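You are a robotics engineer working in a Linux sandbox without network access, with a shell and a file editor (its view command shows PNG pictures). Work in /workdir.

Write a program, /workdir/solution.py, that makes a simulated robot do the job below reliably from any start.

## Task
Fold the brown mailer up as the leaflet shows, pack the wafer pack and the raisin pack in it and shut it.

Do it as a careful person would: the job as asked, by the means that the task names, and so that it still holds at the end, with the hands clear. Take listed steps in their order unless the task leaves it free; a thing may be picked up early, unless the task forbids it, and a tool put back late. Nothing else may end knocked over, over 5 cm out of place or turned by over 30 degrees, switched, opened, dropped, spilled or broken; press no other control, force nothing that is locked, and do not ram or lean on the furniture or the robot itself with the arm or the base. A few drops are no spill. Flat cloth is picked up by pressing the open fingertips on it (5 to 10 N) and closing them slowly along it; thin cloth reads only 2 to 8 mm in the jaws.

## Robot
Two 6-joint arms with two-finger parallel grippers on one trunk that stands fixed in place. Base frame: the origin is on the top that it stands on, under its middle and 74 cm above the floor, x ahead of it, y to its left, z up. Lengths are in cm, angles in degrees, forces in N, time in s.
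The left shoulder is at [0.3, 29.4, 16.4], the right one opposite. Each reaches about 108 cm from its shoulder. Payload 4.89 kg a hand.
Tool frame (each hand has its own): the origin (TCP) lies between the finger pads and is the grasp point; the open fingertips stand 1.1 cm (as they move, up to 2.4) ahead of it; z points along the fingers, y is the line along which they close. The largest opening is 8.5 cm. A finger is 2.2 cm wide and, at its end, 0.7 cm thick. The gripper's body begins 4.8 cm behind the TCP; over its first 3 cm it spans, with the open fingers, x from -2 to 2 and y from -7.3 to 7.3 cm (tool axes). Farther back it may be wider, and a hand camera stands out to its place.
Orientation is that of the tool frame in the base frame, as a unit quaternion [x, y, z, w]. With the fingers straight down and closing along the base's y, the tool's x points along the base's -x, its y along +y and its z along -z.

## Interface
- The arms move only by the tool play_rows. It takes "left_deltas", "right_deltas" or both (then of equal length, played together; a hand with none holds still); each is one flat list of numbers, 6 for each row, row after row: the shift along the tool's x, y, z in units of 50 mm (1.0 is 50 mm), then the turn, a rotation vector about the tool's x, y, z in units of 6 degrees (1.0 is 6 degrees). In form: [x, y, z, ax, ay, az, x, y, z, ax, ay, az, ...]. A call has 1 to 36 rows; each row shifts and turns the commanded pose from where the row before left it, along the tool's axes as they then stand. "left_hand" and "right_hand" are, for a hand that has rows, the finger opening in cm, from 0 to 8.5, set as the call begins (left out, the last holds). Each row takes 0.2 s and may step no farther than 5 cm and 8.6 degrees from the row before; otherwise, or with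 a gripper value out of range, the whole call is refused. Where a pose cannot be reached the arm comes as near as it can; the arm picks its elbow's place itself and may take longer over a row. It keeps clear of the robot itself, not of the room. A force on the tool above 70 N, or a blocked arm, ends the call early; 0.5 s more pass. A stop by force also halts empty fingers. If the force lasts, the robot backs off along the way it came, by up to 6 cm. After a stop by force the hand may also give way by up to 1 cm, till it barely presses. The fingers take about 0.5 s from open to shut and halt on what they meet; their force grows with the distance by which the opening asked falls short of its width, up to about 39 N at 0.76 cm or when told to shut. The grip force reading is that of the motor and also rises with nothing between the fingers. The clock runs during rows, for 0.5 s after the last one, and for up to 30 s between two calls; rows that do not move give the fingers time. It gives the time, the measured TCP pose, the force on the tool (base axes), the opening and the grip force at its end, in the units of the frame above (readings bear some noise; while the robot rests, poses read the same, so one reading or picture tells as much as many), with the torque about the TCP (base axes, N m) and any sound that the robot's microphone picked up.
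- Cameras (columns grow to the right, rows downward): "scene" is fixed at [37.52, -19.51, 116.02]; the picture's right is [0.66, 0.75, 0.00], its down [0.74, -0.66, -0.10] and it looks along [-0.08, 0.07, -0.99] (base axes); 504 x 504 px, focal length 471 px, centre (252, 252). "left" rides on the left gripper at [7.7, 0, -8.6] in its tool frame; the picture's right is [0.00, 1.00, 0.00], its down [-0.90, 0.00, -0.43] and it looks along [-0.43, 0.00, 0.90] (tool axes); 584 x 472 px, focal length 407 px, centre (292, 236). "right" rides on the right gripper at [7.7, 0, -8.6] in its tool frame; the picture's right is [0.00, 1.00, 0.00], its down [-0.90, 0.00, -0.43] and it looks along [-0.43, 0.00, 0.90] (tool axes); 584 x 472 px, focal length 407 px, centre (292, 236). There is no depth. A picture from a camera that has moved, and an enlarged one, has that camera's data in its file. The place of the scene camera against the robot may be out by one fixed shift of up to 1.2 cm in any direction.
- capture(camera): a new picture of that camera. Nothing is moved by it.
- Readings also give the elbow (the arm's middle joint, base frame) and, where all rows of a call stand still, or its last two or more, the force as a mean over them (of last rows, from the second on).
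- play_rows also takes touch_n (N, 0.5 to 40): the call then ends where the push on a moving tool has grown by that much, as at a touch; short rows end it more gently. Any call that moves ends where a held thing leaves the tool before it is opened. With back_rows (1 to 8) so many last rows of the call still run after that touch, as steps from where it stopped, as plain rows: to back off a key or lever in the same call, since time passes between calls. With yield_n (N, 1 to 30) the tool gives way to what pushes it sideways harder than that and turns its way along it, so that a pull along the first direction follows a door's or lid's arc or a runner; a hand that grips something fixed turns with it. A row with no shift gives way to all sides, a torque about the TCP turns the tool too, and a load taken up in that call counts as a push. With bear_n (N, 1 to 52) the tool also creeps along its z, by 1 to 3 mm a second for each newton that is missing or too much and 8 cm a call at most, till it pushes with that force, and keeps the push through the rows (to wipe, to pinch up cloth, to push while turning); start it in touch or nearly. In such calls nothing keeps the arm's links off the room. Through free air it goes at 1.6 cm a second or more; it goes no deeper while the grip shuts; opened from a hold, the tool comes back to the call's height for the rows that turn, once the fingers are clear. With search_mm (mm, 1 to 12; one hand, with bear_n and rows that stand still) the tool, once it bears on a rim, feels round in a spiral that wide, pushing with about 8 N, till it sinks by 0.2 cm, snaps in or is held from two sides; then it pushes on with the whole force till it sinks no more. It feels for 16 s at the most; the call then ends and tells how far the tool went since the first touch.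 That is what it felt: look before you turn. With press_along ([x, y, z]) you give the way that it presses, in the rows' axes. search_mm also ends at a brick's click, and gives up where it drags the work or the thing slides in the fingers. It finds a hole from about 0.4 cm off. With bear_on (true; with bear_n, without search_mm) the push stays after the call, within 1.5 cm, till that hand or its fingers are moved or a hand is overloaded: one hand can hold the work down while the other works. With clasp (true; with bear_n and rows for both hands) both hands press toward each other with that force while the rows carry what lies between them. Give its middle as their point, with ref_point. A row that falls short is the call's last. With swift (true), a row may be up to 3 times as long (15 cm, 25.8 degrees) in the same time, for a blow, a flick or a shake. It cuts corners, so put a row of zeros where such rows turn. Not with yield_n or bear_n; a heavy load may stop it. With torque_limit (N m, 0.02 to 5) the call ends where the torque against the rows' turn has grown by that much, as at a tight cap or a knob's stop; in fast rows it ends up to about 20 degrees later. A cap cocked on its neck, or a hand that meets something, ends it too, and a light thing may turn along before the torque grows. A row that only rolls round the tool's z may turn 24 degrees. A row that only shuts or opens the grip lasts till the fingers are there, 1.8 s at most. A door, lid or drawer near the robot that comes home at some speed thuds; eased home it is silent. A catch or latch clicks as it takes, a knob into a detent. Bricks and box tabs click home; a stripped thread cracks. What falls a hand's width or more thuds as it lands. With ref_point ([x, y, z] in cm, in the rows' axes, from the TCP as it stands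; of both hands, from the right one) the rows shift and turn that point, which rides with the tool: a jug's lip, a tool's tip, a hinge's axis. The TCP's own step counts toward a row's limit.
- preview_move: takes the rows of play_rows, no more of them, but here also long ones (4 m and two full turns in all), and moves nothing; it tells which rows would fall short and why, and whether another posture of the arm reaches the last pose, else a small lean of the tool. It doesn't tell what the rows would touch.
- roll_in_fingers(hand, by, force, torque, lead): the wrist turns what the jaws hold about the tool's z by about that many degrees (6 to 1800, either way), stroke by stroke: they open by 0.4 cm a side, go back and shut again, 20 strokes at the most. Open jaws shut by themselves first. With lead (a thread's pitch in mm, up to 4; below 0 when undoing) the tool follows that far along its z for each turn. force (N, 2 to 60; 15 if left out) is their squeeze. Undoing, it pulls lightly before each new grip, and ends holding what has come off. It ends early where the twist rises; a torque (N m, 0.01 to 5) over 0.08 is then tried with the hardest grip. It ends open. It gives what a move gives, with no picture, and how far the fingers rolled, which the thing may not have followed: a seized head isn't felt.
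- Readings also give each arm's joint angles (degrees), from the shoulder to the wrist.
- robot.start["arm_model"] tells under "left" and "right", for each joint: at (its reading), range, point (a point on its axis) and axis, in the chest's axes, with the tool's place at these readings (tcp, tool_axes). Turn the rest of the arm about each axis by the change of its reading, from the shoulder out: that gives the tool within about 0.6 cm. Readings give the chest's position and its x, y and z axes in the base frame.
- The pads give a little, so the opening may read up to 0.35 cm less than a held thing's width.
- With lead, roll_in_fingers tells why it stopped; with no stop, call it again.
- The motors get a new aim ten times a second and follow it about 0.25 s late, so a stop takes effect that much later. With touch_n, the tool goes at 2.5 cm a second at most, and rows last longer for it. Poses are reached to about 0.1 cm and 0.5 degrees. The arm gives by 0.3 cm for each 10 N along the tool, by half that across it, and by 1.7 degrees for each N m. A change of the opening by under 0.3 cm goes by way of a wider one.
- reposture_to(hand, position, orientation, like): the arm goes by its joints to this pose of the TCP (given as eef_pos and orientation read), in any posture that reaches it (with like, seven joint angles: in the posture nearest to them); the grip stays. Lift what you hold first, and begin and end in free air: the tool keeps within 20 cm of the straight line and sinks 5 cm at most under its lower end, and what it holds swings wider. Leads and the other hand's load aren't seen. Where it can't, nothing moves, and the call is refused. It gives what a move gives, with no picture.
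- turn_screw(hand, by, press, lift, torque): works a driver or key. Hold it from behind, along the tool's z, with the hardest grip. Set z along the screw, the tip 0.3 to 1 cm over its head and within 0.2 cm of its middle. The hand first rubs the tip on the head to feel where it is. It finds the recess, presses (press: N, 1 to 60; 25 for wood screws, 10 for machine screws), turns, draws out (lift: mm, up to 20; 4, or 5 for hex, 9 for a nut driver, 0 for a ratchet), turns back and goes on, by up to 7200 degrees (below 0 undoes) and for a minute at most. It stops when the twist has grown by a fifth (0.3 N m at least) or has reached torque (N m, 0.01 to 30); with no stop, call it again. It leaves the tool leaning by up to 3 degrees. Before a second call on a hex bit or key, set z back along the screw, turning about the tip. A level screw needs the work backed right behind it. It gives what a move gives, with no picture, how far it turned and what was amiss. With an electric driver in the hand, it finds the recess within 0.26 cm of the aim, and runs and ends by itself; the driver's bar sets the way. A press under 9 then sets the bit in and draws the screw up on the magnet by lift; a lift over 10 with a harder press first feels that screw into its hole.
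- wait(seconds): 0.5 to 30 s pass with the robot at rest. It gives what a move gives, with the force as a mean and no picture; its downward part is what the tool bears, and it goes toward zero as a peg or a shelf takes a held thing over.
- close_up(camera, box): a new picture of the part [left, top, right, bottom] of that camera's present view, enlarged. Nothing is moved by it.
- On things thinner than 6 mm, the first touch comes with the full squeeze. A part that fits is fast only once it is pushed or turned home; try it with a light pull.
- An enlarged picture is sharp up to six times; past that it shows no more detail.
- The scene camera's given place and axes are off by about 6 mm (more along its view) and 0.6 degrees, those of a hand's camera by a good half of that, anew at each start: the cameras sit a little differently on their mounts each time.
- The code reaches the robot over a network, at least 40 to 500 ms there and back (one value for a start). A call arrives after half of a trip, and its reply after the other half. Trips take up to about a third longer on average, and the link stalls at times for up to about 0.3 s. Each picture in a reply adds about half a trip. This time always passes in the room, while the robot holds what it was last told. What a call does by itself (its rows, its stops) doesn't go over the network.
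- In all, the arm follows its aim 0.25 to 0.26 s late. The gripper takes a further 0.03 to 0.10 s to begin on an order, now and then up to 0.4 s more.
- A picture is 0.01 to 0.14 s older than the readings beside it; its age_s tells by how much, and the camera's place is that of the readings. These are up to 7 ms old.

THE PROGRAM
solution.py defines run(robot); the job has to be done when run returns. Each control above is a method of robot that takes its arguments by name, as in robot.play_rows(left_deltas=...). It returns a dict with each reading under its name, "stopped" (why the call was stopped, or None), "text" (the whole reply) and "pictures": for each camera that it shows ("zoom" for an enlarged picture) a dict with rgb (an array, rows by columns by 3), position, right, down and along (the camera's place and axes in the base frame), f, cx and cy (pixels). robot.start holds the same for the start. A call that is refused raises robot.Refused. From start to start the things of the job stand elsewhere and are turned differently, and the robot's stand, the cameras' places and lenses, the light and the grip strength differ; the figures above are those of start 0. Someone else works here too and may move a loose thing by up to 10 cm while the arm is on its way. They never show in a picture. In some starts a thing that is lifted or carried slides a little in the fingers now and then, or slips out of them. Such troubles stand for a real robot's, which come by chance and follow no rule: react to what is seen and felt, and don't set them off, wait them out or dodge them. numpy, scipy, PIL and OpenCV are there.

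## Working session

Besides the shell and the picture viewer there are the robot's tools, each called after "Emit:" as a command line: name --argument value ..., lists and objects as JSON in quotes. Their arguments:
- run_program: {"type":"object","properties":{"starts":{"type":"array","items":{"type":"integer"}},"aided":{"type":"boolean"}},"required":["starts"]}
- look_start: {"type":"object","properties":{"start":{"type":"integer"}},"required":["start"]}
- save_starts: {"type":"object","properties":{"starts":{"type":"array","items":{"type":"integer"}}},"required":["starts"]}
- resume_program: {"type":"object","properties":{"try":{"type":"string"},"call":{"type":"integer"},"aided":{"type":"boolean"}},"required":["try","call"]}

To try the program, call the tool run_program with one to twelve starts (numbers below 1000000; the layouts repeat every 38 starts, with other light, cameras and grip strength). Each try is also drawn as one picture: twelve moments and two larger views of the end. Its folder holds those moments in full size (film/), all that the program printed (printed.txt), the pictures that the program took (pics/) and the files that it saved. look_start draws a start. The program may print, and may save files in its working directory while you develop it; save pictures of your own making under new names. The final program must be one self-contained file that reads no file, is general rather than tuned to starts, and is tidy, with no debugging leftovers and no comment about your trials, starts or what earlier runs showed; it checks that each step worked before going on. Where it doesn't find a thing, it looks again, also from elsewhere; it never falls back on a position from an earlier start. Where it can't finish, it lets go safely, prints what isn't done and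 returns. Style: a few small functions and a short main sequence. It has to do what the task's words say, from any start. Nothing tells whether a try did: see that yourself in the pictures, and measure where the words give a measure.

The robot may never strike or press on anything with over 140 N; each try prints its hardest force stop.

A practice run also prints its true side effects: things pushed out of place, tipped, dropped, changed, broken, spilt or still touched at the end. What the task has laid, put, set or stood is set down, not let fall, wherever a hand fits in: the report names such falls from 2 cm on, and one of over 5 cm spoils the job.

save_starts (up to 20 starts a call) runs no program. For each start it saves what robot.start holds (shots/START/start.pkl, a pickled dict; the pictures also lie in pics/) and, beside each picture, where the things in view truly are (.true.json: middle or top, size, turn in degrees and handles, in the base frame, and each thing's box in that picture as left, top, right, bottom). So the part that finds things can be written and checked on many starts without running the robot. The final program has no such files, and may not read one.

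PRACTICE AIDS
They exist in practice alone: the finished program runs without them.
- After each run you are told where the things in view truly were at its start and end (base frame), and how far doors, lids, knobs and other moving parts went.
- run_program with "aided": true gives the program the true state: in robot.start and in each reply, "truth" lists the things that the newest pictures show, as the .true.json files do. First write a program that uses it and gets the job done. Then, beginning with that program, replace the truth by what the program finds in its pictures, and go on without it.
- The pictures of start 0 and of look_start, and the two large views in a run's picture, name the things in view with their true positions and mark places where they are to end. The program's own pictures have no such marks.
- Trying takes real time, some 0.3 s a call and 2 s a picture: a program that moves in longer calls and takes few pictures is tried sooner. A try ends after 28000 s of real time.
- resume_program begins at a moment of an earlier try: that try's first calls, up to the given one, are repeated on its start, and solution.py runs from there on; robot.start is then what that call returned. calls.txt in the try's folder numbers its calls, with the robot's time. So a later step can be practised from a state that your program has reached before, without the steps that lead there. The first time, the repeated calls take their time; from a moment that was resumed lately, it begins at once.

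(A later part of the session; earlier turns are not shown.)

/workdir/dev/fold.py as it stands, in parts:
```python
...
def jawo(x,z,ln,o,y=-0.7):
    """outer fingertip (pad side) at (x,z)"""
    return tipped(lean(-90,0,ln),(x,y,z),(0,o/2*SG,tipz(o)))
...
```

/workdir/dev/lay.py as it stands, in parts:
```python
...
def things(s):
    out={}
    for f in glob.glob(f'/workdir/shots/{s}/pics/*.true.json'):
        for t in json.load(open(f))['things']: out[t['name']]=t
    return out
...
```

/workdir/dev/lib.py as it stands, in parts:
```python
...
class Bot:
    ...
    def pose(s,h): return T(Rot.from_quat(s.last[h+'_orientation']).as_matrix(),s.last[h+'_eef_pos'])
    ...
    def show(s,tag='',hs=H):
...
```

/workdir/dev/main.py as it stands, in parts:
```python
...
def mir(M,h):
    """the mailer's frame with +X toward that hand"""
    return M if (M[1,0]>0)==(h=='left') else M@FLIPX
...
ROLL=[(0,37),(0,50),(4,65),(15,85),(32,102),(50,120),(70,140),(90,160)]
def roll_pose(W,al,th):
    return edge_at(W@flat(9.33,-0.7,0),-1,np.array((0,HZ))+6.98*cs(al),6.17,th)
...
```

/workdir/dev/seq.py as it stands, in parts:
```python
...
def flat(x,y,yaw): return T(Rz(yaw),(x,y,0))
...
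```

```bash
cd /workdir; cat dev/plan.py dev/geo.py dev/lay.py dev/body.py dev/sheet.py dev/top.py; cat runs/063_start5/printed.txt; ls runs | tail -30
```

```text
import sys; sys.path.insert(0,'/workdir/dev')
from lib import *
# link, from, to, radius
CAPS=[(0,(0,0,-14),(0,0,2),6),(1,(0,10,0),(0,-2,0),6),(1,(0,0,0),(0,0,40),5),(2,(0,-14,0),(0,-2,0),5.5),(2,(0,0,1),(0,0,39),3.8),
      (3,(0,2,0),(0,-12,0),4),(3,(-1,-12.7,0),(11,-12.7,0),4),(5,(0,0,-26.2),(0,0,-14.2),4),(5,(0,0,-14),(0,0,-8),3.75),
      (5,(0,-4.3,-6.3),(0,4.3,-6.3),2.2),(5,(8.1,0,-9.6),(8,0,-9.7),2),(5,(0,0,-5),(0,0,1),2),(5,(-3.7,0,-9.6),(-3.6,0,-9.6),1)]
_B=[(k,r,*p,1) for k,a,b,r in CAPS for p in np.linspace(a,b,int(np.linalg.norm(np.subtract(a,b))/2)+2)]
_B=np.array(_B); LINK=_B[:,0].astype(int); RAD=_B[:,1]; LOC=_B[:,2:]
POSTB=np.array([(0,0,z,5 if z<=10 else 2) for z in range(0,100,2)],float)
def balls(h,q):
    F=np.array(chain('left',q)); P=np.einsum('nij,nj->ni',F[LINK],LOC)[:,:3]
    return np.c_[P*(1,1 if h=='left' else -1,1),RAD]
def gap(A,B): return (np.linalg.norm(A[:,None,:3]-B[None,:,:3],axis=2)-A[:,None,3]-B[None,:,3]).min()
def room(h,q,other):
    """least clearance of an arm posture, less the margins"""
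    if q is None or (q<LIM[:,0]+2).any() or (q>LIM[:,1]-1).any(): return -9
    A=balls(h,q)
    return min(gap(A[LINK>=3],A[LINK<=1])-4.2,gap(A,POSTB)-2,gap(A,other)-4.5)
def route(h,q0,q1,other,floor):
    def least(qs):
        Q=np.vstack([np.linspace(a,b,int(np.abs(a-b).max()/6)+2) for a,b in zip(qs,qs[1:])])
        m=9
        for q in Q:
            m=min(m,room(h,q,other),(balls(h,q)[LINK>=3]@(0,0,1,-1)).min()-floor)
            if m<need: break
        return m
    need=min(0.5,room(h,q0,other),room(h,q1,other))-0.3
    if room(h,q1,other)<-1.5: raise RuntimeError(f'goal out of reach {q1} {room(h,q1,other)}')
    if least([q0,q1])>=need: return [q1]
    rng=np.random.default_rng(0)
    for k in range(600):
        via=q0+(q1-q0)*rng.uniform(0.1,0.9,6)+rng.normal(size=6)*(5+k/15)*(1,1,1,1,0.4,0.4)
        if room(h,via,other)>=need and least([q0,via,q1])>=need: return [via,q1]
    raise RuntimeError('no route')
OTHER={'left':'right','right':'left'}
def raised(G,z): G=proper(G).copy(); G[2,3]=max(G[2,3],z); return G
def travel(b,h,G,o=None,high=27):
    """up, across by the joints and down to G"""
    sync(b,h); G=proper(G); B=raised(G,high)
    if b.cmd[h][2,3]<high-1: b.go(cm=4.8,**{h:raised(b.cmd[h],high)}); sync(b,h)
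    other=balls(OTHER[h],b.q(OTHER[h])); q=ik(h,b.cmd[h]); rows=[]
    for g in route(h,q,ik(h,B),other,high-5):
        n=1
        while True:
            seg=[fk(h,q+(g-q)*k/n) for k in range(n+1)]
            if all(nsteps(u,v,4.8,8.3)==1 for u,v in zip(seg,seg[1:])): break
            n+=1
        rows+=seg[1:]; q=g
    b.play({h:rows+b.line(h,G,4,start=B)},grip={} if o is None else {h:o})
import sys; sys.path.insert(0,'/workdir/dev')
from lib import *
import cv2
HZ=0.2
def about(p,axis,deg):
    R=rot(axis,deg); p=np.array(p,float); return T(R,p-R@p)
def mir(P,sx=1,sy=1): return [(sx*x,sy*y) for x,y in P]
def R_(x0,x1,y0,y1): return [(x0,y0),(x1,y0),(x1,y1),(x0,y1)]
EAR=[(9,5.95),(13.75,5.95),(14.1,6.3),(14.1,10.05),(11.7,11.5),(9,11.75)]
WING=[(8.22,12.15),(9.5,12.55),(10.9,13.4),(12.3,14.8),(13.65,16.7),(13.65,20.2),(8.45,22.2),(8.22,22.2)]
PAN={'base':(None,None,None,R_(-9.33,9.33,-5.65,5.65)),
 'fw':('base',(0,-5.65,HZ),(-1,0,0),R_(-9,9,-11.87,-5.65)),
 'bw':('base',(0,5.65,HZ),(1,0,0),R_(-9,9,5.65,11.93)),
 'lid':('bw',(0,11.93,HZ),(1,0,0),R_(-8.3,8.3,11.93,22.89)),
 'tf':('lid',(0,22.89,HZ),(1,0,0),[(-7.95,22.89),(7.95,22.89),(7.95,27),(6.4,28.55),(-6.4,28.55),(-7.95,27)])}
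for s,n in ((1,'r'),(-1,'l')):
    ax=(0,-s,0)
    PAN[n+'fe']=('fw',(9*s,0,HZ),ax,mir(EAR,s,-1)); PAN[n+'be']=('bw',(9*s,0,HZ),ax,mir(EAR,s))
    PAN[n+'lw']=('lid',(8.22*s,0,HZ),ax,mir(WING,s))
    PAN[n+'ow']=('base',(9.33*s,0,HZ),ax,mir(R_(9.33,15.63,-5.78,5.78),s))
    PAN[n+'wt']=(n+'ow',(15.63*s,0,HZ),ax,mir(R_(15.63,16.31,-5.5,5.5),s))
    PAN[n+'iw']=(n+'wt',(16.31*s,0,HZ),ax,mir(R_(16.31,22.4,-5.25,5.25),s))
def frames(a):
    F={'base':np.eye(4)}
    for n,(p,o,ax,_) in PAN.items():
        if p: F[n]=F[p]@about(o,ax,a.get(n,0))
    return F
def sample(P,d=0.25):
    P=np.array(P,np.float32); g=np.stack(np.meshgrid(np.arange(P[:,0].min(),P[:,0].max(),d),np.arange(P[:,1].min(),P[:,1].max(),d)),-1).reshape(-1,2)
    g=g[[cv2.pointPolygonTest(P,(float(x),float(y)),False)>0 for x,y in g]]
    e=np.concatenate([np.linspace(a,b,int(np.linalg.norm(a-b)/0.1)+2) for a,b in zip(P,np.roll(P,-1,0))])
    g=np.vstack([g,e]); return np.c_[g,np.full(len(g),0.18),np.ones(len(g))]
PTS={n:sample(v[3]) for n,v in PAN.items()}
def boxes(o):
    t=tipz(o); h=o/2; W=6.3+o/8.5; B={}
    for s,n in ((1,'+'),(-1,'-')):
        Y=lambda a,b:sorted((s*a,s*b))
        B['pad'+n]=((-1.1,1.1),Y(h,h+0.7),(t-3.7,t))
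        B['back'+n]=((-1.1,1.1),Y(h+0.7,h+1.35),(t-4.2,t-0.7))
        B['knuckle'+n]=((-2,2),Y(h+0.5,h+2.9),(t-6.5,t-4.0))
        B['link'+n]=((-2,2),Y(min(h+0.5,2),max(h+2.9,4.5)),(-4.8,t-5.3))
    B['palm']=((-2,2),(-W,W),(-8.5,-4.6)); B['body']=((-3.5,3.5),(-3.75,3.75),(-16,-8.5))
    B['block']=((-5.7,0),(-2,2),(-11.5,-7.7)); B['cam']=((6.4,9.8),(-1.7,1.7),(-11.3,-7.9)); B['arm']=((0,8),(-0.8,0.8),(-12,-10))
    B['wrist']=((-4.5,4.5),(-4.5,4.5),(-29,-16))
    return B
def clear(G,o,a,skip=()):
    """smallest gap of every panel to the gripper at pose G (mailer frame)"""
    F=frames(a); I=np.linalg.inv(G); B=boxes(o); names=list(B); A=np.array([B[k] for k in names]); c=A.mean(2); hh=(A[:,:,1]-A[:,:,0])/2; out={}
    for n in PAN:
        if n in skip: continue
        P=(PTS[n]@(I@F[n]).T)[:,:3]; d=np.abs(P[None]-c[:,None])-hh[:,None]
        sd=np.linalg.norm(np.maximum(d,0),axis=2)+np.minimum(d.max(2),0); k,i=np.unravel_index(sd.argmin(),sd.shape)
        out[n]=(sd[k,i]-0.15,names[k],(F[n]@PTS[n][i])[:3])
    lo=min(((G@(x,y,z,1))[2],k) for k,b in B.items() for x in b[0] for y in b[1] for z in b[2]); out['table']=(lo[0],lo[1],np.zeros(3))
    return out
def near(G,o,a,lim=1.0,skip=()):
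    return ' '.join(f'{n}:{v[0]:.1f}({v[1]})' for n,v in sorted(clear(G,o,a,skip).items(),key=lambda kv:kv[1][0]) if v[0]<lim)
def draw(a,tools,views=((-60,25),(-90,0.1),(0,0.1),(-90,89.9)),c=(4,0,8),S=9,N=380):
    F=frames(a); polys=[]
    for n,v in PAN.items(): polys.append(((np.c_[v[3],np.full(len(v[3]),0.18),np.ones(len(v[3]))]@F[n].T)[:,:3],(110,160,200)))
    for G,o in tools:
        for k,b in boxes(o).items():
            for ax in range(3):
                for sd in (0,1):
                    u,w=[i for i in range(3) if i!=ax]; P=np.zeros((4,4)); P[:,3]=1; P[:,ax]=b[ax][sd]
                    P[:,u]=[b[u][0],b[u][1],b[u][1],b[u][0]]; P[:,w]=[b[w][0],b[w][0],b[w][1],b[w][1]]; polys.append(((P@G.T)[:,:3],(150,150,150)))
    ims=[]
    for az,el in views:
        d=Rz(az)@Ry(-el)@(1,0,0); r=unit(np.cross((0,0,1),d)); u=np.cross(d,r); im=np.full((N,N,3),255,np.uint8)
        for P,col in sorted(polys,key=lambda p:p[0].mean(0)@d):
            q=np.round(np.c_[N/2+S*(P-c)@r,N/2-S*(P-c)@u]).astype(np.int32); o=im.copy(); cv2.fillPoly(o,[q],col); im=(0.6*o+0.4*im).astype(np.uint8); cv2.polylines(im,[q],True,(0,0,0))
        ims.append(im)
    return np.hstack(ims)
STN=((T(Rz(90),(22,-7,0)),'left'),(T(Rz(-90),(22,7,0)),'right'))
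def reach(G,st=STN):
    out=[]
    for m,h in st:
        q=ik(h,m@G); W=(m@G)@(0,0,-24.2,1)
        bad=q is None or (q<LIM[:,0]+3).any() or (q>LIM[:,1]-2).any()
        out.append(f"{np.round(q).astype(int) if q is not None else None} r{np.hypot(W[0]-6,abs(W[1])-42):.0f}{' BAD' if bad else ''}")
    return ' '.join(out)
def touch(R,a,n,p0,d,o=0,off=(0,0,TIP)):
    """slide tip from p0 along d until panel n is touched"""
    p=np.array(p0,float); sk=[k for k in PAN if k!=n]
    for i in range(60):
        g=clear(tipped(R,p,off),o,a,sk)[n]
        if abs(g[0])<0.01: break
        p+=d*g[0]*0.8
    return p,g
def armgap(B,LINK,M,a):
    """gap between the arm's balls (not the hand) and the card"""
    F=frames(a); out=[]
    for n in PAN:
        P=(PTS[n]@(M@F[n]).T)[:,:3]; A=B[LINK<5]
        out.append((round(float((np.linalg.norm(P[:,None]-A[None,:,:3],axis=2)-A[None,:,3]).min()),1),n))
    return min(out)
import json,glob,numpy as np
def things(s):
    out={}
    for f in glob.glob(f'/workdir/shots/{s}/pics/*.true.json'):
        for t in json.load(open(f))['things']: out[t['name']]=t
    return out
if __name__=='__main__':
    for s in range(38):
        T=things(s); r=[]
        for n in ('brown mailer','wafer pack','raisin pack'):
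            t=T.get(n); r.append(f"{t['centre'][0]:5.1f} {t['centre'][1]:5.1f} {t['yaw']:5.0f}" if t else ' '*17)
        o=[(n,t.get('centre'),t.get('yaw'),t.get('size')) for n,t in T.items() if not n.startswith(('brown','wafer','raisin'))]
        print(s,' | '.join(r),o)
import sys; sys.path.insert(0,'/workdir/dev')
from lib import *
def capsules(h,q):
    A,B,C,D,E,F=chain(h,q); m=np.array([1,1 if h=='left' else -1,1])
    P=lambda X,*p:X[:3,:3]@(m*p)+X[:3,3]
    return {'sh':(P(A,0,0,-10),P(A,0,0,2),6),'u1':(P(B,0,10,0),P(B,0,-2,0),6),'u2':(P(B,0,0,0),P(B,0,0,40),5),
     'f1':(P(C,0,-14,0),P(C,0,-2,0),5.5),'f2':(P(C,0,0,1),P(C,0,0,39),3.8),'w1':(P(D,0,2,0),P(D,0,-12,0),4),
     'w2':(P(D,-1,-12.7,0),P(D,11,-12.7,0),4),'w3':(P(F,0,0,-26.2),P(F,0,0,-14.2),4),'g':(P(F,0,0,-14),P(F,0,0,-8),3.75),
     'palm':(P(F,0,-4.3,-6.3),P(F,0,4.3,-6.3),2.2),'cam':(P(F,8.1,0,-9.6),P(F,8,0,-9.7),2),'tip':(P(F,0,0,-5),P(F,0,0,1),2)}
def segd(a,b):
    t=np.linspace(0,1,41)[:,None]; P=a[0]+(a[1]-a[0])*t; d=b[1]-b[0]
    s=np.clip((P-b[0])@d/(d@d),0,1)[:,None]; return np.linalg.norm(P-b[0]-s*d,axis=1).min()-a[2]-b[2]
POST={'post':(np.array([0,0,0.]),np.array([0,0,120.]),2),'foot':(np.array([0,0,0.]),np.array([0,0,10.]),5)}
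def selfgaps(h,q):
    c=capsules(h,q); out={}
    for a in ('f2','w1','w2','w3','g','palm','cam'):
        for b in ('sh','u1','u2'):
            if (a,b)!=('f2','u2'): out[a+'-'+b]=segd(c[a],c[b])
    for a in ('g','cam','palm'): out[a+'-f2']=segd(c[a],c['f2'])
    for a in c:
        for b in POST: out[a+'-'+b]=segd(c[a],POST[b])
    return out
def crossgaps(ql,qr):
    l,r=capsules('left',ql),capsules('right',qr); return {a+'-'+b:segd(l[a],r[b]) for a in l for b in r}
def least(d,n=4): return ' '.join(f'{k}:{v:.1f}' for k,v in sorted(d.items(),key=lambda kv:kv[1])[:n])
import sys,glob
from PIL import Image
out=sys.argv[1]; cols=int(sys.argv[2]); sc=float(sys.argv[3]); fs=sys.argv[4:]
ims=[Image.open(f).convert('RGB') for f in fs]
w=int(max(i.width for i in ims)*sc); h=int(max(i.height for i in ims)*sc)
W=Image.new('RGB',(w*cols,h*((len(ims)+cols-1)//cols)))
for k,i in enumerate(ims): W.paste(i.resize((int(i.width*sc),int(i.height*sc)),Image.LANCZOS),((k%cols)*w,(k//cols)*h))
W.save(out); print(fs)
import sys; sys.path.insert(0,'/workdir/dev')
import cv2, numpy as np
from lay import things
half=[(0,-11.87),(9,-11.87),(9,-11.75),(11.7,-11.5),(14.05,-10.05),(14.05,-5.9),(9.3,-5.85),(15.63,-5.78),(16.3,-5.35),(22.5,-5.1),(22.5,5.1),(16.3,5.35),(15.63,5.78),(9.3,5.85),(14.1,5.95),(14.1,10.05),(11.7,11.5),(9,11.75),(8.45,11.93),(8.22,12.15),(9.5,12.55),(10.9,13.4),(12.3,14.8),(13.65,16.7),(13.65,20.2),(8.45,22.2),(8.45,22.89),(7.95,22.89),(7.95,27),(6.4,28.55),(0,28.55)]
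OUT=np.array(half+[(-x,y) for x,y in half[::-1]])
def place(P,x,y,yaw):
    c,s=np.cos(np.radians(yaw)),np.sin(np.radians(yaw)); return P@np.array([[c,s],[-s,c]])+(x,y)
def rect(a,b): return np.array([(-a,-b),(a,-b),(a,b),(-a,b)])/2
K=2.4
def px(P): P=np.atleast_2d(P); return np.round(np.stack([(70-P[:,1])*K,(65-P[:,0])*K],1)).astype(np.int32)
def view(s,extra=None):
    im=np.full((int(95*K),int(140*K),3),255,np.uint8)
    for x in range(-20,65,10): cv2.line(im,tuple(px((x,70))[0]),tuple(px((x,-70))[0]),(225,225,225))
    for y in range(-60,70,10): cv2.line(im,tuple(px((65,y))[0]),tuple(px((-30,y))[0]),(225,225,225))
    for n,t in things(s).items():
        if n=='brown mailer': cv2.fillPoly(im,[px(place(OUT,*t['centre'][:2],t['yaw']))],(110,160,200))
        elif n in('wafer pack','raisin pack','mailer leaflet'): cv2.fillPoly(im,[px(place(rect(*t['size'][:2]),*t['centre'][:2],t['yaw']))],{'w':(0,0,220),'r':(160,0,120),'m':(150,150,150)}[n[0]])
    for c,r in (((0,0),5),((6,42),7.5),((6,-42),7.5)): cv2.circle(im,tuple(px(c)[0]),int(r*K),(0,0,0),1)
    if extra is not None: cv2.polylines(im,[px(place(OUT,*extra))],True,(0,140,0))
    cv2.putText(im,str(s),(4,16),0,0.6,(0,0,0),2); cv2.rectangle(im,(0,0),(im.shape[1]-1,im.shape[0]-1),(0,0,0))
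    return im
if __name__=='__main__':
    ims=[view(int(s)) for s in sys.argv[1:]]
    while len(ims)%4: ims.append(ims[0]*0)
    cv2.imwrite('/tmp/a.png',np.vstack([np.hstack(ims[i:i+4]) for i in range(0,len(ims),4)]))
[0] start l:36.4,13.2,16.8 e0.0,0.0,0.0 F0,-0,-0 o0.0 r:25.7,-0.7,1.6 e0.0,0.0,0.0 F-4,-4,38 o8.6 | M27.5,16.1,84 bw=88 fw=93 lbe=-32 lfe=-34 liw=2 lid=-18 rfe=-34 tf=2
[2] over l:33.8,21.9,6.0 e0.0,0.4,0.0 F0,1,-0 o5.03 |  rbe=-32
[5] front pinched l:33.8,21.9,6.0 e0.0,0.4,-0.0 F-0,-0,0 o0.29 | M27.4,15.9,84 fw=90
[8] at S l:29.3,22.3,6.0 e0.0,0.0,0.0 F-8,4,34 o0.32 | M24.0,15.3,94 bw=93
[10] ear start r:13.7,0.7,3.3 e0.0,0.2,-0.2 F1,-1,1 o0.01 |  
[11] ear r:15.9,0.6,3.4 e0.0,0.1,-0.1 F-0,0,-0 o0.01 | M24.1,15.3,94 tilt1 lbe=-26
[12] ear r:17.7,0.6,3.6 e-0.1,0.0,-0.1 F-1,-1,-0 o0.01 |  lbe=-5
[13] ear r:19.8,0.7,4.1 e0.0,0.0,-0.2 F-2,-0,0 o0.01 | M24.1,15.3,94 tilt2 lbe=18
[14] ear r:21.8,1.5,5.0 e0.0,0.1,-0.0 F-0,-1,0 o0.01 | M24.2,15.3,94 tilt5 fw=94 lbe=42 row=2
[15] ear r:23.2,3.4,5.3 e0.1,0.0,0.0 F2,-7,0 o0.01 | M23.9,15.5,92 tilt2 bw=89 fw=91 lbe=75 llw=36
   ! the left upper arm leant on something, up to 7 N
[16] ear r:23.5,5.5,5.5 e-0.0,0.0,-0.0 F0,-2,-0 o0.01 | M23.9,15.5,92 tilt1 bw=85 lbe=97 llw=75 lid=-12
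[17] ear r:23.4,7.2,5.5 e-0.1,-0.0,-0.1 F0,-2,-0 o0.01 |  lbe=118 llw=106 lid=-14
[18] ear r:22.6,8.8,5.4 e-0.1,0.0,-0.1 F2,-2,1 o0.01 |  bw=87 lbe=142 llw=139
[19] ear done r:25.2,1.9,10.6 e0.0,0.1,-0.1 F-1,-0,1 o0.01 | M24.1,15.4,93 tilt1 lbe=72 llw=70
[21] ear start r:35.5,5.4,5.7 e-0.0,-0.1,0.1 F-0,-0,-0 o0.01 |  rlw=9
[22] ear r:34.2,3.9,5.7 e0.1,-0.0,0.1 F0,1,0 o0.01 |  lfe=-31
[23] ear r:32.4,3.0,5.8 e0.1,-0.0,0.1 F1,-1,1 o0.01 |  lfe=-5
[24] ear r:30.7,2.6,5.7 e0.1,-0.0,0.0 F-1,1,-0 o0.01 |  lfe=23
[25] ear r:28.6,3.2,5.6 e0.0,-0.1,-0.1 F1,-0,0 o0.01 | M24.1,15.4,93 lfe=54
[26] ear r:27.2,5.1,5.7 e0.0,-0.1,0.0 F0,-0,0 o0.01 | M24.2,15.4,93 lfe=90 llw=74
[27] ear r:26.8,6.5,5.7 e0.0,-0.1,-0.0 F-1,-1,-0 o0.01 | M24.2,15.4,93 tilt1 lfe=115 llw=92
[28] ear r:27.0,8.6,5.6 e0.1,-0.1,-0.1 F-1,-2,0 o0.01 | M24.2,15.4,93 bw=90 lfe=147 llw=123 lid=-17
[29] ear done r:29.1,2.8,11.7 e0.1,0.0,0.0 F-0,-0,-0 o0.01 |  lfe=75 llw=70
[33] landed 0.45 0.03 True r:26.2,-5.0,2.4 e-0.1,0.1,0.0 F-1,0,-0 o5.02 | M24.2,15.3,93 
[35] touch r:26.2,-4.6,2.4 e-0.0,-0.0,0.0 F-0,-2,2 o5.14 |  
[36] pressed -0.56 r:26.2,-4.4,2.3 e-0.1,-0.3,-0.0 F2,-14,5 o5.26 | M24.2,15.4,93 
[37] pressed -0.68 r:26.1,-4.4,2.3 e-0.1,-0.4,-0.0 F1,-16,4 o5.26 |  
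edge 0.1
[38] arc r:25.9,-1.0,7.9 e-0.1,-0.1,0.2 F-1,-7,10 o5.19 | M24.3,15.5,93 liw=58 lwt=6
[39] again r:26.2,-3.8,2.6 e-0.1,0.2,-0.2 F0,1,-0 o5.04 |  liw=25 lwt=0
[40] rolled r:25.1,12.3,10.9 e-0.1,0.1,-0.1 F-0,-1,-0 o5.04 |  
[42] off r:26.3,-3.1,16.4 e0.0,0.1,0.1 F0,-1,0 o5.04 |  liw=36
[44] (15.2, 8.6, 10) r:26.1,-2.2,10.3 e-0.0,-0.0,-0.0 F0,0,-0 o4.36 | M24.3,15.5,94 
[45] (10.6, 9.8, 15) r:25.8,2.3,11.3 e-0.1,0.1,-0.0 F-0,0,-1 o4.36 |  
[46] (7.7, 8.6, 22) r:25.6,5.1,9.8 e-0.1,0.1,-0.0 F-0,-0,0 o4.36 | M24.3,15.4,94 
[47] (6.9, 7.3, 25) r:25.6,5.8,8.4 e0.0,0.1,-0.0 F0,1,0 o4.36 |  
[48] (6.6, 5.8, 15) r:25.6,6.3,7.3 e-0.0,0.0,-0.0 F-1,0,-1 o4.36 |  llw=74
[49] (7.0, 4.7, 5) r:25.5,6.2,6.7 e-0.1,0.1,-0.0 F1,0,-0 o4.36 | M24.4,15.4,94 llw=89
[50] o 3.2 r:25.5,6.5,6.5 e-0.1,0.1,-0.0 F-0,-1,1 o3.15 |  llw=105
[51] o 2.2 r:25.4,6.5,6.3 e-0.2,0.1,0.0 F-1,-0,-1 o2.16 |  lfe=80
[52] o 1.4 r:25.4,6.5,6.1 e-0.1,0.1,-0.0 F0,-1,-0 o1.37 |  lfe=84
[53] o 0 r:25.4,6.5,6.1 e-0.1,0.1,0.1 F-1,-2,2 o0.27 |  lfe=90
[56] leaned r:23.2,6.5,5.1 e-0.1,0.1,-0.0 F1,0,1 o0.0 | M24.3,15.5,93 bw=87 lbe=56 lfe=75 llw=70
[58] seat 2.4 r:23.2,6.4,4.3 e-0.1,0.1,0.0 F0,0,0 o1.07 |  lbe=53
[59] seat 2.0 r:23.1,6.4,4.0 e-0.2,0.1,0.0 F-1,0,2 o1.07 |  
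[60] seat 1.6 r:23.1,6.5,3.8 e-0.2,0.2,0.3 F-5,-3,12 o1.12 |  
[61] seat 1.2 r:23.1,6.5,3.8 e-0.2,0.2,0.6 F-7,-2,22 o1.12 |  
[62] seat 0.8 r:23.1,6.5,3.7 e-0.1,0.1,1.0 F-10,-2,31 o1.12 |  
[63] pinch r:23.0,6.5,3.3 e-0.2,0.2,0.6 F-10,-1,23 o0.0 | M24.5,15.4,94 bw=89 lbe=56 lfe=84
[65] seat 0.7 r:22.9,6.5,3.0 e-0.4,0.1,0.5 F-7,-2,14 o1.14 |  lbe=45 lfe=75
[66] seat 0.3 r:23.0,6.4,2.9 e-0.3,0.1,0.7 F-12,-6,25 o1.14 | M24.6,15.4,94 
[67] seat -0.1 r:23.0,6.4,2.9 e-0.3,0.1,1.1 F-16,-5,38 o1.02 | M24.6,15.4,95 lbe=47
[68] pinch r:23.1,6.4,2.9 e-0.2,0.1,1.1 F-13,-5,37 o0.0 | M24.7,15.3,95 lbe=53 lfe=79
[70] seat -0.3 r:23.2,6.3,2.7 e-0.2,-0.0,1.1 F-13,-7,38 o1.21 | M24.7,15.4,95 lbe=46 lfe=72
[71] pinch r:23.2,6.4,2.8 e-0.2,0.0,1.2 F-13,-8,41 o0.0 |  lbe=52 lfe=78
[73] seat -0.4 r:23.2,6.3,2.7 e-0.2,-0.1,1.2 F-12,-8,42 o1.21 |  lbe=46 lfe=72
[74] pinch r:23.3,6.3,2.8 e-0.2,-0.1,1.3 F-12,-13,45 o0.07 | M24.7,15.4,96 lbe=50 lfe=74
[76] seat -0.6 r:23.3,6.4,2.7 e-0.1,-0.1,1.4 F-11,-10,44 o1.2 |  lbe=46 lfe=71
[77] pinch r:23.3,6.4,2.8 e-0.1,-0.0,1.5 F-12,-13,48 o0.02 |  lbe=52 lfe=76
[79] seat -0.8 r:23.3,6.4,2.7 e-0.1,-0.1,1.5 F-10,-15,50 o1.2 |  lbe=45 lfe=70
[80] pinch r:23.3,6.5,2.7 e-0.1,0.1,1.5 F-13,-10,51 o0.0 | M24.8,15.4,96 lbe=52 lfe=78
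[83] seated l:29.6,22.4,4.2 e0.3,0.1,-1.8 F3,4,22 o0.31 r:27.4,6.8,11.0 e-0.1,0.1,-0.1 F1,0,-0 o3.02 | M24.5,15.5,95 bw=89 fw=91 lbe=54 lfe=63 llw=70 lid=-18 rbe=-31 rfe=-34
034_start1
035_start1
036_start1
037_start1
038_start1
039_start1
040_start1
041_start1
042_start1
043_start1
044_start1
045_start1
046_start1
047_start1
048_start1
049_start1
050_start1
051_start1
052_start5
053_start5
054_start5
055_start5
056_start5
057_start5
058_start5
059_start5
060_start5
061_start5
062_start5
063_start5
```

```bash
cd /workdir; ls runs/042*; cat runs/042*/printed.txt; ls runs/063_start5 runs/063_start5/film
```

```text
calls.txt
film
film.png
pics
printed.txt
solution.py
[0] start t=103.2 l:[27.9   4.19 12.56] e[0. 0. 0.] F[-0.8 -0.6  0.4] o0.0 r:[ 26.22 -14.28   2.63] e[0. 0. 0.] F[-4.6 -4.8 39.8] o0.0 | M [26.2, -6.7, 0.2] 90.0 0 fw=71 lfe=-7 rfe=82
[4] down t=108.4 l:[26.13 14.37  2.37] e[-0.12  0.03  0.01] F[0.3 0.  1. ] o5.04 | M [26.2, -6.7, 0.2] 90.0 0 fw=71 lfe=-7 rfe=82
edge 22.378556574003436
[5] touch t=110.9 l:[26.22 13.32  2.35] e[0. 0. 0.] F[0.  0.8 0.3] o5.04 | M [26.2, -6.7, 0.2] 90.0 0 fw=71 lfe=-7 rfe=82
[6] pressed t=112.1 l:[26.15 13.18  2.29] e[-0.1   0.38 -0.05] F[ 1.7 13.8  0.2] o5.18 | M [26.2, -6.7, 0.2] 90.0 0 fw=71 lfe=-7 rfe=82
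[7] arc t=115.7 l:[26.21  9.61  7.9 ] e[-0.04  0.2   0.22] F[-3.9  6.9  9.7] o5.18 | M [26.2, -6.8, 0.2] 90.0 0 fw=71 lfe=-7 rfe=82 riw=60 rwt=6
[8] again t=117.9 l:[26.24 12.61  2.86] e[-0.01 -0.    0.08] F[ 0.3 -0.4 -0.7] o5.06 | M [26.2, -6.8, 0.2] 90.0 0 fw=71 lfe=-7 rfe=82 riw=26
[9] 0 37 t=118.9 l:[26.24 12.04  3.94] e[-0.01  0.06  0.04] F[-0.7  0.6  0. ] o5.06 | M [26.3, -6.8, 0.2] 90.0 0 fw=71 lfe=-7 rfe=82 riw=33 row=1 rwt=3
[10] 0 50 t=119.9 l:[26.21 11.06  4.97] e[-0.04  0.02  0.03] F[0.  0.6 0.5] o5.06 | M [26.3, -6.8, 0.2] 90.0 0 fw=71 lfe=-7 rfe=82 riw=43 rwt=6
[11] 4 65 t=121.1 l:[26.21  9.75  6.34] e[-0.04  0.07  0.02] F[0.6 0.8 0.2] o5.06 | M [26.3, -6.7, 0.2] 90.0 0 fw=71 lfe=-7 rfe=82 riw=51 row=4 rwt=9
[12] 15 85 t=122.7 l:[26.15  7.41  8.18] e[-0.1   0.   -0.07] F[ 1.6  1.8 -0.4] o5.06 | M [26.3, -6.7, 0.2] 90.0 0 fw=71 lfe=-7 rfe=82 riw=58 row=15 rwt=12
[13] 32 102 t=124.1 l:[26.17  5.44  9.98] e[-0.08  0.03 -0.13] F[-0.9  1.9  0.2] o5.06 | M [26.3, -6.7, 0.2] 90.0 0 fw=71 lfe=-7 rfe=82 riw=59 row=31 rwt=12
[14] 50 120 t=125.7 l:[26.23  2.86 11.35] e[-0.02  0.06 -0.01] F[-0.2  0.8  0.6] o5.06 | M [26.3, -6.7, 0.2] 90.0 0 fw=71 lfe=-7 rfe=82 riw=58 row=49 rwt=11
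[15] 70 140 t=127.3 l:[26.2  -0.37 11.7 ] e[-0.05  0.02 -0.02] F[-0.5  0.6  1.2] o5.06 | M [26.3, -6.7, 0.2] 90.0 0 fw=71 lfe=-7 rfe=82 riw=59 row=69 rwt=11
[16] 90 160 t=128.8 l:[26.25 -3.5  10.97] e[ 0.    0.01 -0.01] F[-0.7  0.4  1.8] o5.06 | M [26.3, -6.7, 0.2] 90.0 0 fw=71 lfe=-7 rfe=89 riw=59 row=89 rwt=11
[17] off t=131.5 l:[26.21 12.01 16.46] e[-0.04  0.07  0.16] F[-0.2  0.1  0.1] o5.06 r:[ 26.29 -14.27   2.62] e[ 0.07  0.01 -0.01] F[-2.5 -4.4 37.7] o0.0 | M [26.3, -6.7, 0.2] 90.0 0 fw=71 lfe=-7 rfe=82 riw=32 row=41 rwt=1
runs/063_start5:
calls.txt
film
film.png
printed.txt
solution.py

runs/063_start5/film:
00_95s.png
01_109s.png
02_123s.png
03_131s.png
04_150s.png
05_167s.png
06_186s.png
07_209s.png
08_234s.png
09_247s.png
10_280s.png
11_303s.png
```

```bash
cd /workdir; sed -n 100,130p runs/063_start5/calls.txt | cut -c1-200; python dev/sheet.py /tmp/a.png 3 0.8 runs/063_start5/film/0[3-8]*.png
```

```text
100 191.8 s play_rows
101 192.8 s play_rows
102 194.2 s play_rows
103 196.8 s play_rows
104 197.6 s play_rows
105 201.1 s play_rows
106 201.9 s play_rows
107 204.3 s play_rows
108 205.2 s play_rows
109 207.0 s play_rows
110 208.7 s play_rows
111 209.9 s play_rows
112 213.5 s play_rows
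113 215.7 s play_rows
114 221.7 s play_rows
115 223.3 s wait
116 226.1 s play_rows
117 227.3 s play_rows
118 229.1 s play_rows
119 230.9 s play_rows
120 232.4 s play_rows
121 233.6 s play_rows
122 234.7 s play_rows
123 235.7 s play_rows
124 236.7 s play_rows
125 238.1 s play_rows
126 239.4 s play_rows
127 240.7 s play_rows
128 241.9 s play_rows
129 244.3 s play_rows
130 245.8 s play_rows
['runs/063_start5/film/03_131s.png', 'runs/063_start5/film/04_150s.png', 'runs/063_start5/film/05_167s.png', 'runs/063_start5/film/06_186s.png', 'runs/063_start5/film/07_209s.png', 'runs/063_start5/film/08_234s.png']
```

View /tmp/a.png

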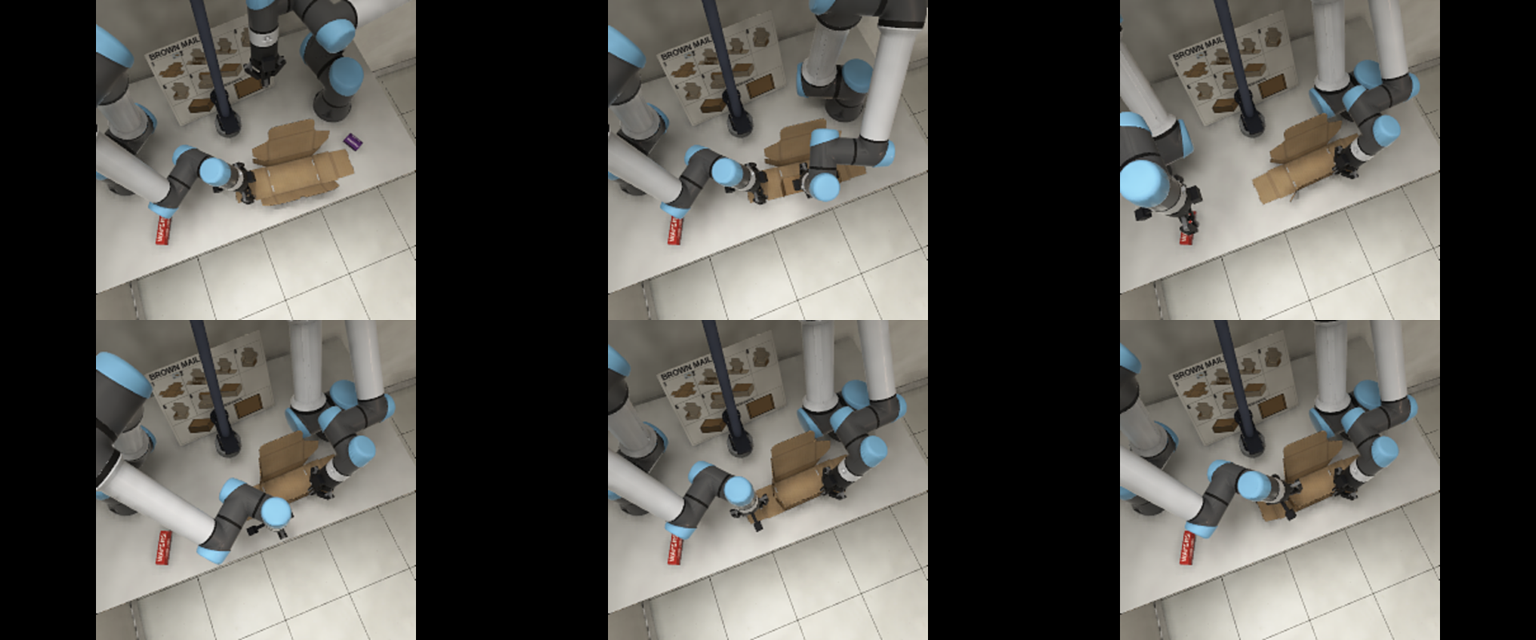

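```bash
cd /workdir; cat > solution.py <<'E'
import sys; sys.path.insert(0,'/workdir/dev')
from main import *
def run(robot):
    b=Bot(robot); b.show('start'); h='right'
    W=mir(flat(24.25,15.45,93.3),h)@T(p=(0.1,0,0))
    print(np.linalg.inv(W)@b.pose(h)); print(np.linalg.inv(W)@roll_pose(W,0,25))
    for k in ROLL:
        b.go(cm=0.9,**{h:roll_pose(W,*k)}); b.show(str(k),[h]); print([ (t['name'][13:],t['now']) for t in b.reply['truth'] if 'now' in t and 'left' in t['name']])
    b.go(cm=2,**{h:[W@jawo(x,z,5,5) for x,z in ((9,13),(14,14.5),(21,14))]}); b.show('off')
    robot.capture(camera='right'); robot.close_up(camera='scene',box=[150,150,400,400])
E
```

```text
(no output)
```

Emit:
resume_program --try "runs/063_start5" --call 113 --aided true

```text
start 5: the program ran to its end; ended at 229 s after 11 calls; force stops 0; side effects: mailer front is still touched; mailer right dust is still touched; picture: runs/064_start5/film.png
truly, at the start (base frame, cm): brown mailer middle [29.7, -0.6, 0.2], turned 94.0 degrees; wafer pack middle [29.3, -33.9, 0.9], turned 156.0 degrees; brown mailer inside top [29.3, -0.7, 0.3], turned 94.0 degrees; raisin pack middle [23.6, 42.6, 0.9], turned -154.0 degrees; brown mailer right front ear middle [37.5, 11.4, 0.2], turned to -0.0 degrees (shut 90.0, open 0.0); brown mailer right inner wall middle [28.3, 18.7, 0.2], turned to 0.0 degrees (shut 90.0, open 0.0); brown mailer right wall top middle [28.6, 15.3, 0.2], turned to 0.0 degrees (shut 90.0, open 0.0); brown mailer left front ear middle [39.1, -11.5, 0.2], turned to -0.0 degrees (shut 90.0, open 0.0); brown mailer right outer wall middle [28.8, 11.8, 0.2], turned to -0.0 degrees (shut 90.0, open 0.0); brown mailer front wall middle [38.4, 0.0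, 0.2], turned to 0.0 degrees (shut 90.0, open 0.0); brown mailer left inner wall middle [31.0, -20.0, 0.2], turned to 0.0 degrees (shut 90.0, open 0.0); brown mailer left wall top middle [30.8, -16.6, 0.2], turned to 0.0 degrees (shut 90.0, open 0.0); brown mailer left outer wall middle [30.6, -13.1, 0.2], turned to -0.0 degrees (shut 90.0, open 0.0); brown mailer right back ear middle [20.2, 10.2, 0.2], turned to 0.0 degrees (shut 90.0, open 0.0)
truly, at the end (base frame, cm): brown mailer middle [24.3, 15.4, 0.2], turned 93.0 degrees; wafer pack middle [29.3, -33.9, 0.9], turned 156.0 degrees; brown mailer inside top [23.9, 15.4, 0.3], turned 93.0 degrees; brown mailer right front ear middle [30.7, 26.9, 3.2], turned to -34.3 degrees (shut 90.0, open 0.0); brown mailer front wall middle [29.9, 15.8, 3.3], turned to 90.7 degrees (shut 90.0, open 0.0); brown mailer right outer wall middle [23.6, 27.9, 0.2], turned to 1.0 degrees (shut 90.0, open 0.0); brown mailer right wall top middle [23.4, 31.4, 0.3], turned to 0.0 degrees (shut 90.0, open 0.0); brown mailer left lid wing middle [19.4, 6.1, 12.4], turned to 69.9 degrees (shut 90.0, open 0.0); brown mailer back wall middle [18.6, 15.1, 3.4], turned to 88.8 degrees (shut 90.0, open 0.0); brown mailer right back ear middle [16.7, 26.1, 3.2], turned to -31.5 degrees (shut 90.0, open 0.0); brown mailer left inner wall middle [25.5, -3.4, 1.9], turned to 33.1 degrees (shut 90.0, open 0.0); brown mailer right inner wall middle [23.2, 34.8, 0.3], turned to 0.0 degrees (shut 90.0, open 0.0); brown mailer right lid wing middle [16.5, 25.5, 11.8], turned to 8.0 degrees (shut 90.0, open 0.0); brown mailer lid middle [16.8, 15.0, 11.7], turned to -17.4 degrees (shut 90.0, open 0.0); brown mailer left front ear middle [28.1,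 6.0, 3.1], turned to 75.4 degrees (shut 90.0, open 0.0); brown mailer left back ear middle [21.6, 5.5, 3.3], turned to 71.9 degrees (shut 90.0, open 0.0)
truly, parts that move: brown mailer right front ear turns from 90 (shut) to 0 (open) degrees: -0 at the start, -34.3 to -0 on the way, -34.3 at the end; brown mailer right inner wall turns from 90 (shut) to 0 (open) degrees: 0 at the start, 0 to 0 on the way, 0 at the end; brown mailer right wall top turns from 90 (shut) to 0 (open) degrees: 0 at the start, 0 to 0 on the way, 0 at the end; brown mailer left front ear turns from 90 (shut) to 0 (open) degrees: -0 at the start, -34.4 to 147.2 on the way, 75.4 at the end; brown mailer right outer wall turns from 90 (shut) to 0 (open) degrees: -0 at the start, -0 to 1 on the way, 1 at the end; brown mailer front wall turns from 90 (shut) to 0 (open) degrees: 0 at the start, 0 to 94 on the way, 90.7 at the end; brown mailer left inner wall turns from 90 (shut) to 0 (open) degrees: 0 at the start, 0 to 57.7 on the way, 33.1 at the end; brown mailer left wall top turns from 90 (shut) to 0 (open) degrees: 0 at the start, -1.3 to 12.8 on the way, -1.2 at the end
[0] start l:29.6,22.4,5.4 e0.0,0.0,0.0 F-3,4,32 o0.32 r:26.2,-3.8,2.6 e0.0,0.0,0.0 F-0,-1,-1 o5.04 | M24.3,15.5,93 bw=89 fw=90 lbe=72 lfe=75 liw=25 llw=70 lid=-18 rlw=8 tf=2
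[[-0.01  1.   -0.09 19.27]
 [-1.   -0.01  0.01 -0.81]
 [-0.01 -0.09 -1.    2.61]
 [ 0.    0.    0.    1.  ]]
[[ 0.   -1.   -0.09 19.47]
 [-1.   -0.    0.   -0.7 ]
 [-0.    0.09 -1.    2.78]
 [ 0.    0.    0.    1.  ]]
[1] (0, 37) r:25.9,-3.5,4.0 e-0.1,-0.1,0.1 F1,-1,0 o5.05 |  liw=28 low=2 lwt=2
[('left inner wall', 27.8), ('left wall top', 1.7), ('left outer wall', 2.1), ('left front ear', 75.4), ('left back ear', 71.9), ('left lid wing', 69.9)]
[2] (0, 50) r:26.0,-2.6,5.0 e-0.0,-0.1,0.1 F-1,-1,0 o5.05 |  liw=38 lwt=5
[('left inner wall', 38.5), ('left wall top', 5.1), ('left outer wall', 1.3), ('left front ear', 75.4), ('left back ear', 71.9), ('left lid wing', 69.9)]
[3] (4, 65) r:25.8,-1.2,6.5 e-0.1,-0.1,0.2 F0,-2,1 o5.05 |  liw=48 low=5 lwt=8
[('left inner wall', 48.2), ('left wall top', 8.5), ('left outer wall', 4.9), ('left front ear', 75.4), ('left back ear', 71.9), ('left lid wing', 69.9)]
[4] (15, 85) r:25.8,1.0,8.4 e0.0,-0.2,0.2 F1,-2,-1 o5.05 |  liw=57 low=12 lwt=13
[('left inner wall', 56.9), ('left wall top', 12.8), ('left front ear', 75.8), ('left outer wall', 12.4), ('left back ear', 72.0), ('left lid wing', 69.9)]
[5] (32, 102) r:25.6,3.1,10.3 e-0.1,-0.0,0.2 F0,0,1 o5.03 |  liw=33 low=0 lwt=-1
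[('left lid wing', 69.9), ('left front ear', 75.5), ('left back ear', 71.9), ('left outer wall', 0.5), ('left inner wall', 33.2), ('left wall top', -1.2)]
[6] (50, 120) r:25.4,5.7,11.5 e-0.1,-0.1,0.2 F0,-1,-1 o5.03 |  
[('left lid wing', 69.9), ('left front ear', 75.4), ('left back ear', 71.9), ('left outer wall', 0.5), ('left wall top', -1.2), ('left inner wall', 33.2)]
[7] (70, 140) r:25.3,8.9,11.8 e-0.0,-0.1,0.1 F-1,-1,0 o5.03 |  
[('left lid wing', 69.9), ('left front ear', 75.4), ('left back ear', 71.9), ('left outer wall', 0.5), ('left wall top', -1.2), ('left inner wall', 33.2)]
[8] (90, 160) r:25.1,11.9,11.1 e-0.0,-0.2,0.1 F-1,0,-0 o5.03 |  
[('left lid wing', 69.9), ('left front ear', 75.4), ('left back ear', 71.9), ('left outer wall', 0.5), ('left wall top', -1.2), ('left inner wall', 33.2)]
[9] off l:29.5,22.3,5.1 e-0.0,-0.1,-0.3 F-1,3,34 o0.32 r:25.9,-3.5,16.4 e-0.2,-0.2,0.1 F-1,-0,0 o5.03 |  bw=89 fw=91 lbe=72 lfe=75 liw=33 llw=70 lid=-17 rlw=8 tf=2
```

```bash
cd /workdir; python - <<'E'
import sys; sys.path.insert(0,'dev')
from lay import *
for n,t in things(5).items(): print({k:v for k,v in t.items() if k not in('box',)})
E
ls runs/064_start5/pics
```

```text
{'name': 'brown mailer', 'centre': [29.7, -0.6, 0.2], 'size': [18.6, 11.3, 0.3], 'yaw': 94.0, 'tilt': 0, 'foot_top_z': [0.0, 0.3]}
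{'name': 'wafer pack', 'centre': [29.3, -33.9, 0.9], 'size': [11.5, 4.0, 1.8], 'yaw': 156.0, 'tilt': 0, 'foot_top_z': [0.0, 1.8]}
{'name': 'brown mailer inside', 'top': [29.3, -0.7, 0.3], 'size': [14.2, 8.6], 'yaw': 94.0}
{'name': 'raisin pack', 'centre': [23.6, 42.6, 0.9], 'size': [6.2, 4.2, 1.8], 'yaw': -154.0, 'tilt': 0, 'foot_top_z': [0.0, 1.8]}
{'name': 'brown mailer right front ear', 'centre': [37.5, 11.4, 0.2], 'handles': [[37.0, 13.4, 0.2]], 'moves': 'turns', 'axis': [1.0, 0.07, 0.0], 'pivot': [37.9, 9.0, 0.2], 'now': -0.0, 'shut_open': [90.0, 0.0]}
{'name': 'brown mailer right inner wall', 'centre': [28.3, 18.7, 0.2], 'handles': [[28.2, 21.1, 0.2]], 'moves': 'turns', 'axis': [1.0, 0.07, 0.0], 'pivot': [28.6, 15.6, 0.2], 'now': 0.0, 'shut_open': [90.0, 0.0]}
{'name': 'brown mailer right wall top', 'centre': [28.6, 15.3, 0.2], 'moves': 'turns', 'axis': [1.0, 0.07, 0.0], 'pivot': [28.6, 15.0, 0.2], 'now': 0.0, 'shut_open': [90.0, 0.0]}
{'name': 'brown mailer left front ear', 'centre': [39.1, -11.5, 0.2], 'handles': [[38.9, -13.5, 0.2]], 'moves': 'turns', 'axis': [-1.0, -0.07, 0.0], 'pivot': [39.2, -9.0, 0.2], 'now': -0.0, 'shut_open': [90.0, 0.0]}
{'name': 'brown mailer right outer wall', 'centre': [28.8, 11.8, 0.2], 'moves': 'turns', 'axis': [1.0, 0.07, 0.0], 'pivot': [29.0, 8.7, 0.2], 'now': -0.0, 'shut_open': [90.0, 0.0]}
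{'name': 'brown mailer front wall', 'centre': [38.4, 0.0, 0.2], 'moves': 'turns', 'axis': [0.07, -1.0, 0.0], 'pivot': [35.3, -0.2, 0.2], 'now': 0.0, 'shut_open': [90.0, 0.0]}
{'name': 'brown mailer left inner wall', 'centre': [31.0, -20.0, 0.2], 'handles': [[31.2, -22.3, 0.2]], 'moves': 'turns', 'axis': [-1.0, -0.07, 0.0], 'pivot': [30.8, -16.9, 0.2], 'now': 0.0, 'shut_open': [90.0, 0.0]}
{'name': 'brown mailer left wall top', 'centre': [30.8, -16.6, 0.2], 'moves': 'turns', 'axis': [-1.0, -0.07, 0.0], 'pivot': [30.8, -16.2, 0.2], 'now': 0.0, 'shut_open': [90.0, 0.0]}
{'name': 'brown mailer left outer wall', 'centre': [30.6, -13.1, 0.2], 'moves': 'turns', 'axis': [-1.0, -0.07, 0.0], 'pivot': [30.3, -9.9, 0.2], 'now': -0.0, 'shut_open': [90.0, 0.0]}
{'name': 'brown mailer right back ear', 'centre': [20.2, 10.2, 0.2], 'handles': [[20.5, 12.2, 0.2]], 'moves': 'turns', 'axis': [1.0, 0.07, 0.0], 'pivot': [20.2, 7.7, 0.2], 'now': 0.0, 'shut_open': [90.0, 0.0]}
159_right.json
159_right.png
160_zoom.json
160_zoom.png
```

```bash
cd /workdir; python dev/sheet.py /tmp/a.png 2 1 runs/064_start5/pics/*right.png runs/064_start5/pics/*zoom*.png 2>&1 | tail -1
```

```text
['runs/064_start5/pics/159_right.png', 'runs/064_start5/pics/160_zoom.png']
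```

View /tmp/a.png

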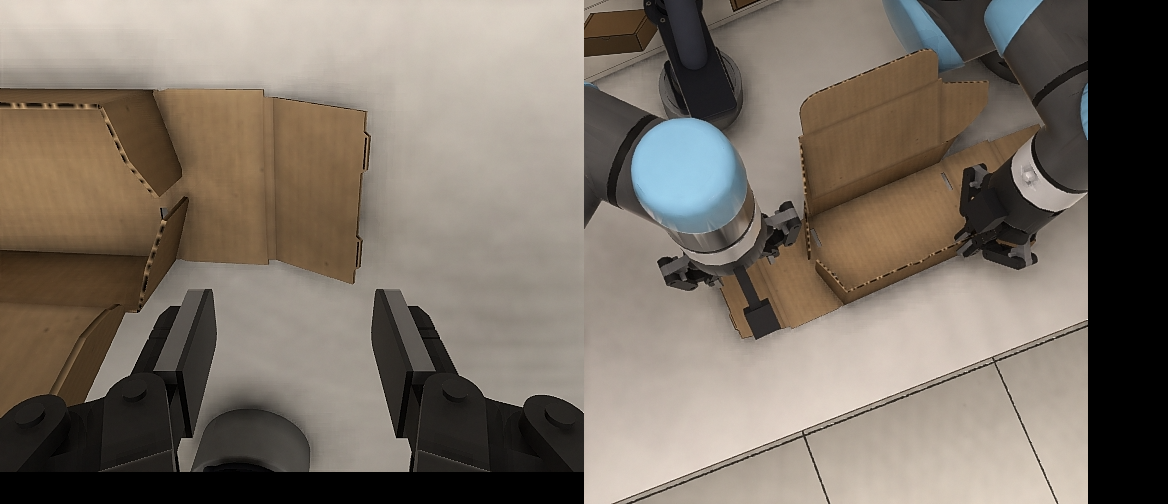

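```bash
cd /workdir; python - <<'E'
import sys; sys.path.insert(0,'dev')
from lay import *
import numpy as np
for s in range(38):
    T=things(s); m=T['brown mailer']; a=np.radians(m['yaw']); R=np.array([[np.cos(a),np.sin(a)],[-np.sin(a),np.cos(a)]])
    for n,t in T.items():
        if any(k in n for k in('wing','lid','tuck')) and s in (1,3,8,17):
            f=lambda p:np.round(R@(np.array(p[:2])-m['centre'][:2]),1)
            print(s,n,f(t['centre']),'piv',f(t['pivot']),[f(h) for h in t.get('handles',[])],t['shut_open'])
E
```

```text
3 brown mailer tuck flap [ 0.2 25.7] piv [ 0.2 22.9] [array([ 0.2, 27.7])] [90.0, 0.0]
3 brown mailer right lid wing [10.7 17.5] piv [ 8.3 17.3] [array([13. , 18.6])] [90.0, 0.0]
3 brown mailer lid [ 0.1 17.5] piv [ 0.1 12. ] [] [90.0, 0.0]
3 brown mailer left lid wing [-10.4  17.5] piv [-8.1 17.3] [array([-12.7,  18.8])] [90.0, 0.0]
8 brown mailer tuck flap [ 0.2 25.7] piv [ 0.1 22.9] [array([ 0.1, 27.7])] [90.0, 0.0]
8 brown mailer lid [ 0.1 17.4] piv [-0.  11.9] [] [90.0, 0.0]
8 brown mailer right lid wing [10.6 17.4] piv [ 8.3 17.2] [array([12.9, 18.5])] [90.0, 0.0]
8 brown mailer left lid wing [-10.5  17.5] piv [-8.1 17.4] [array([-12.7,  18.7])] [90.0, 0.0]
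17 brown mailer left lid wing [-10.7  17.4] piv [-8.4 17.2] [array([-13. ,  18.5])] [90.0, 0.0]
```

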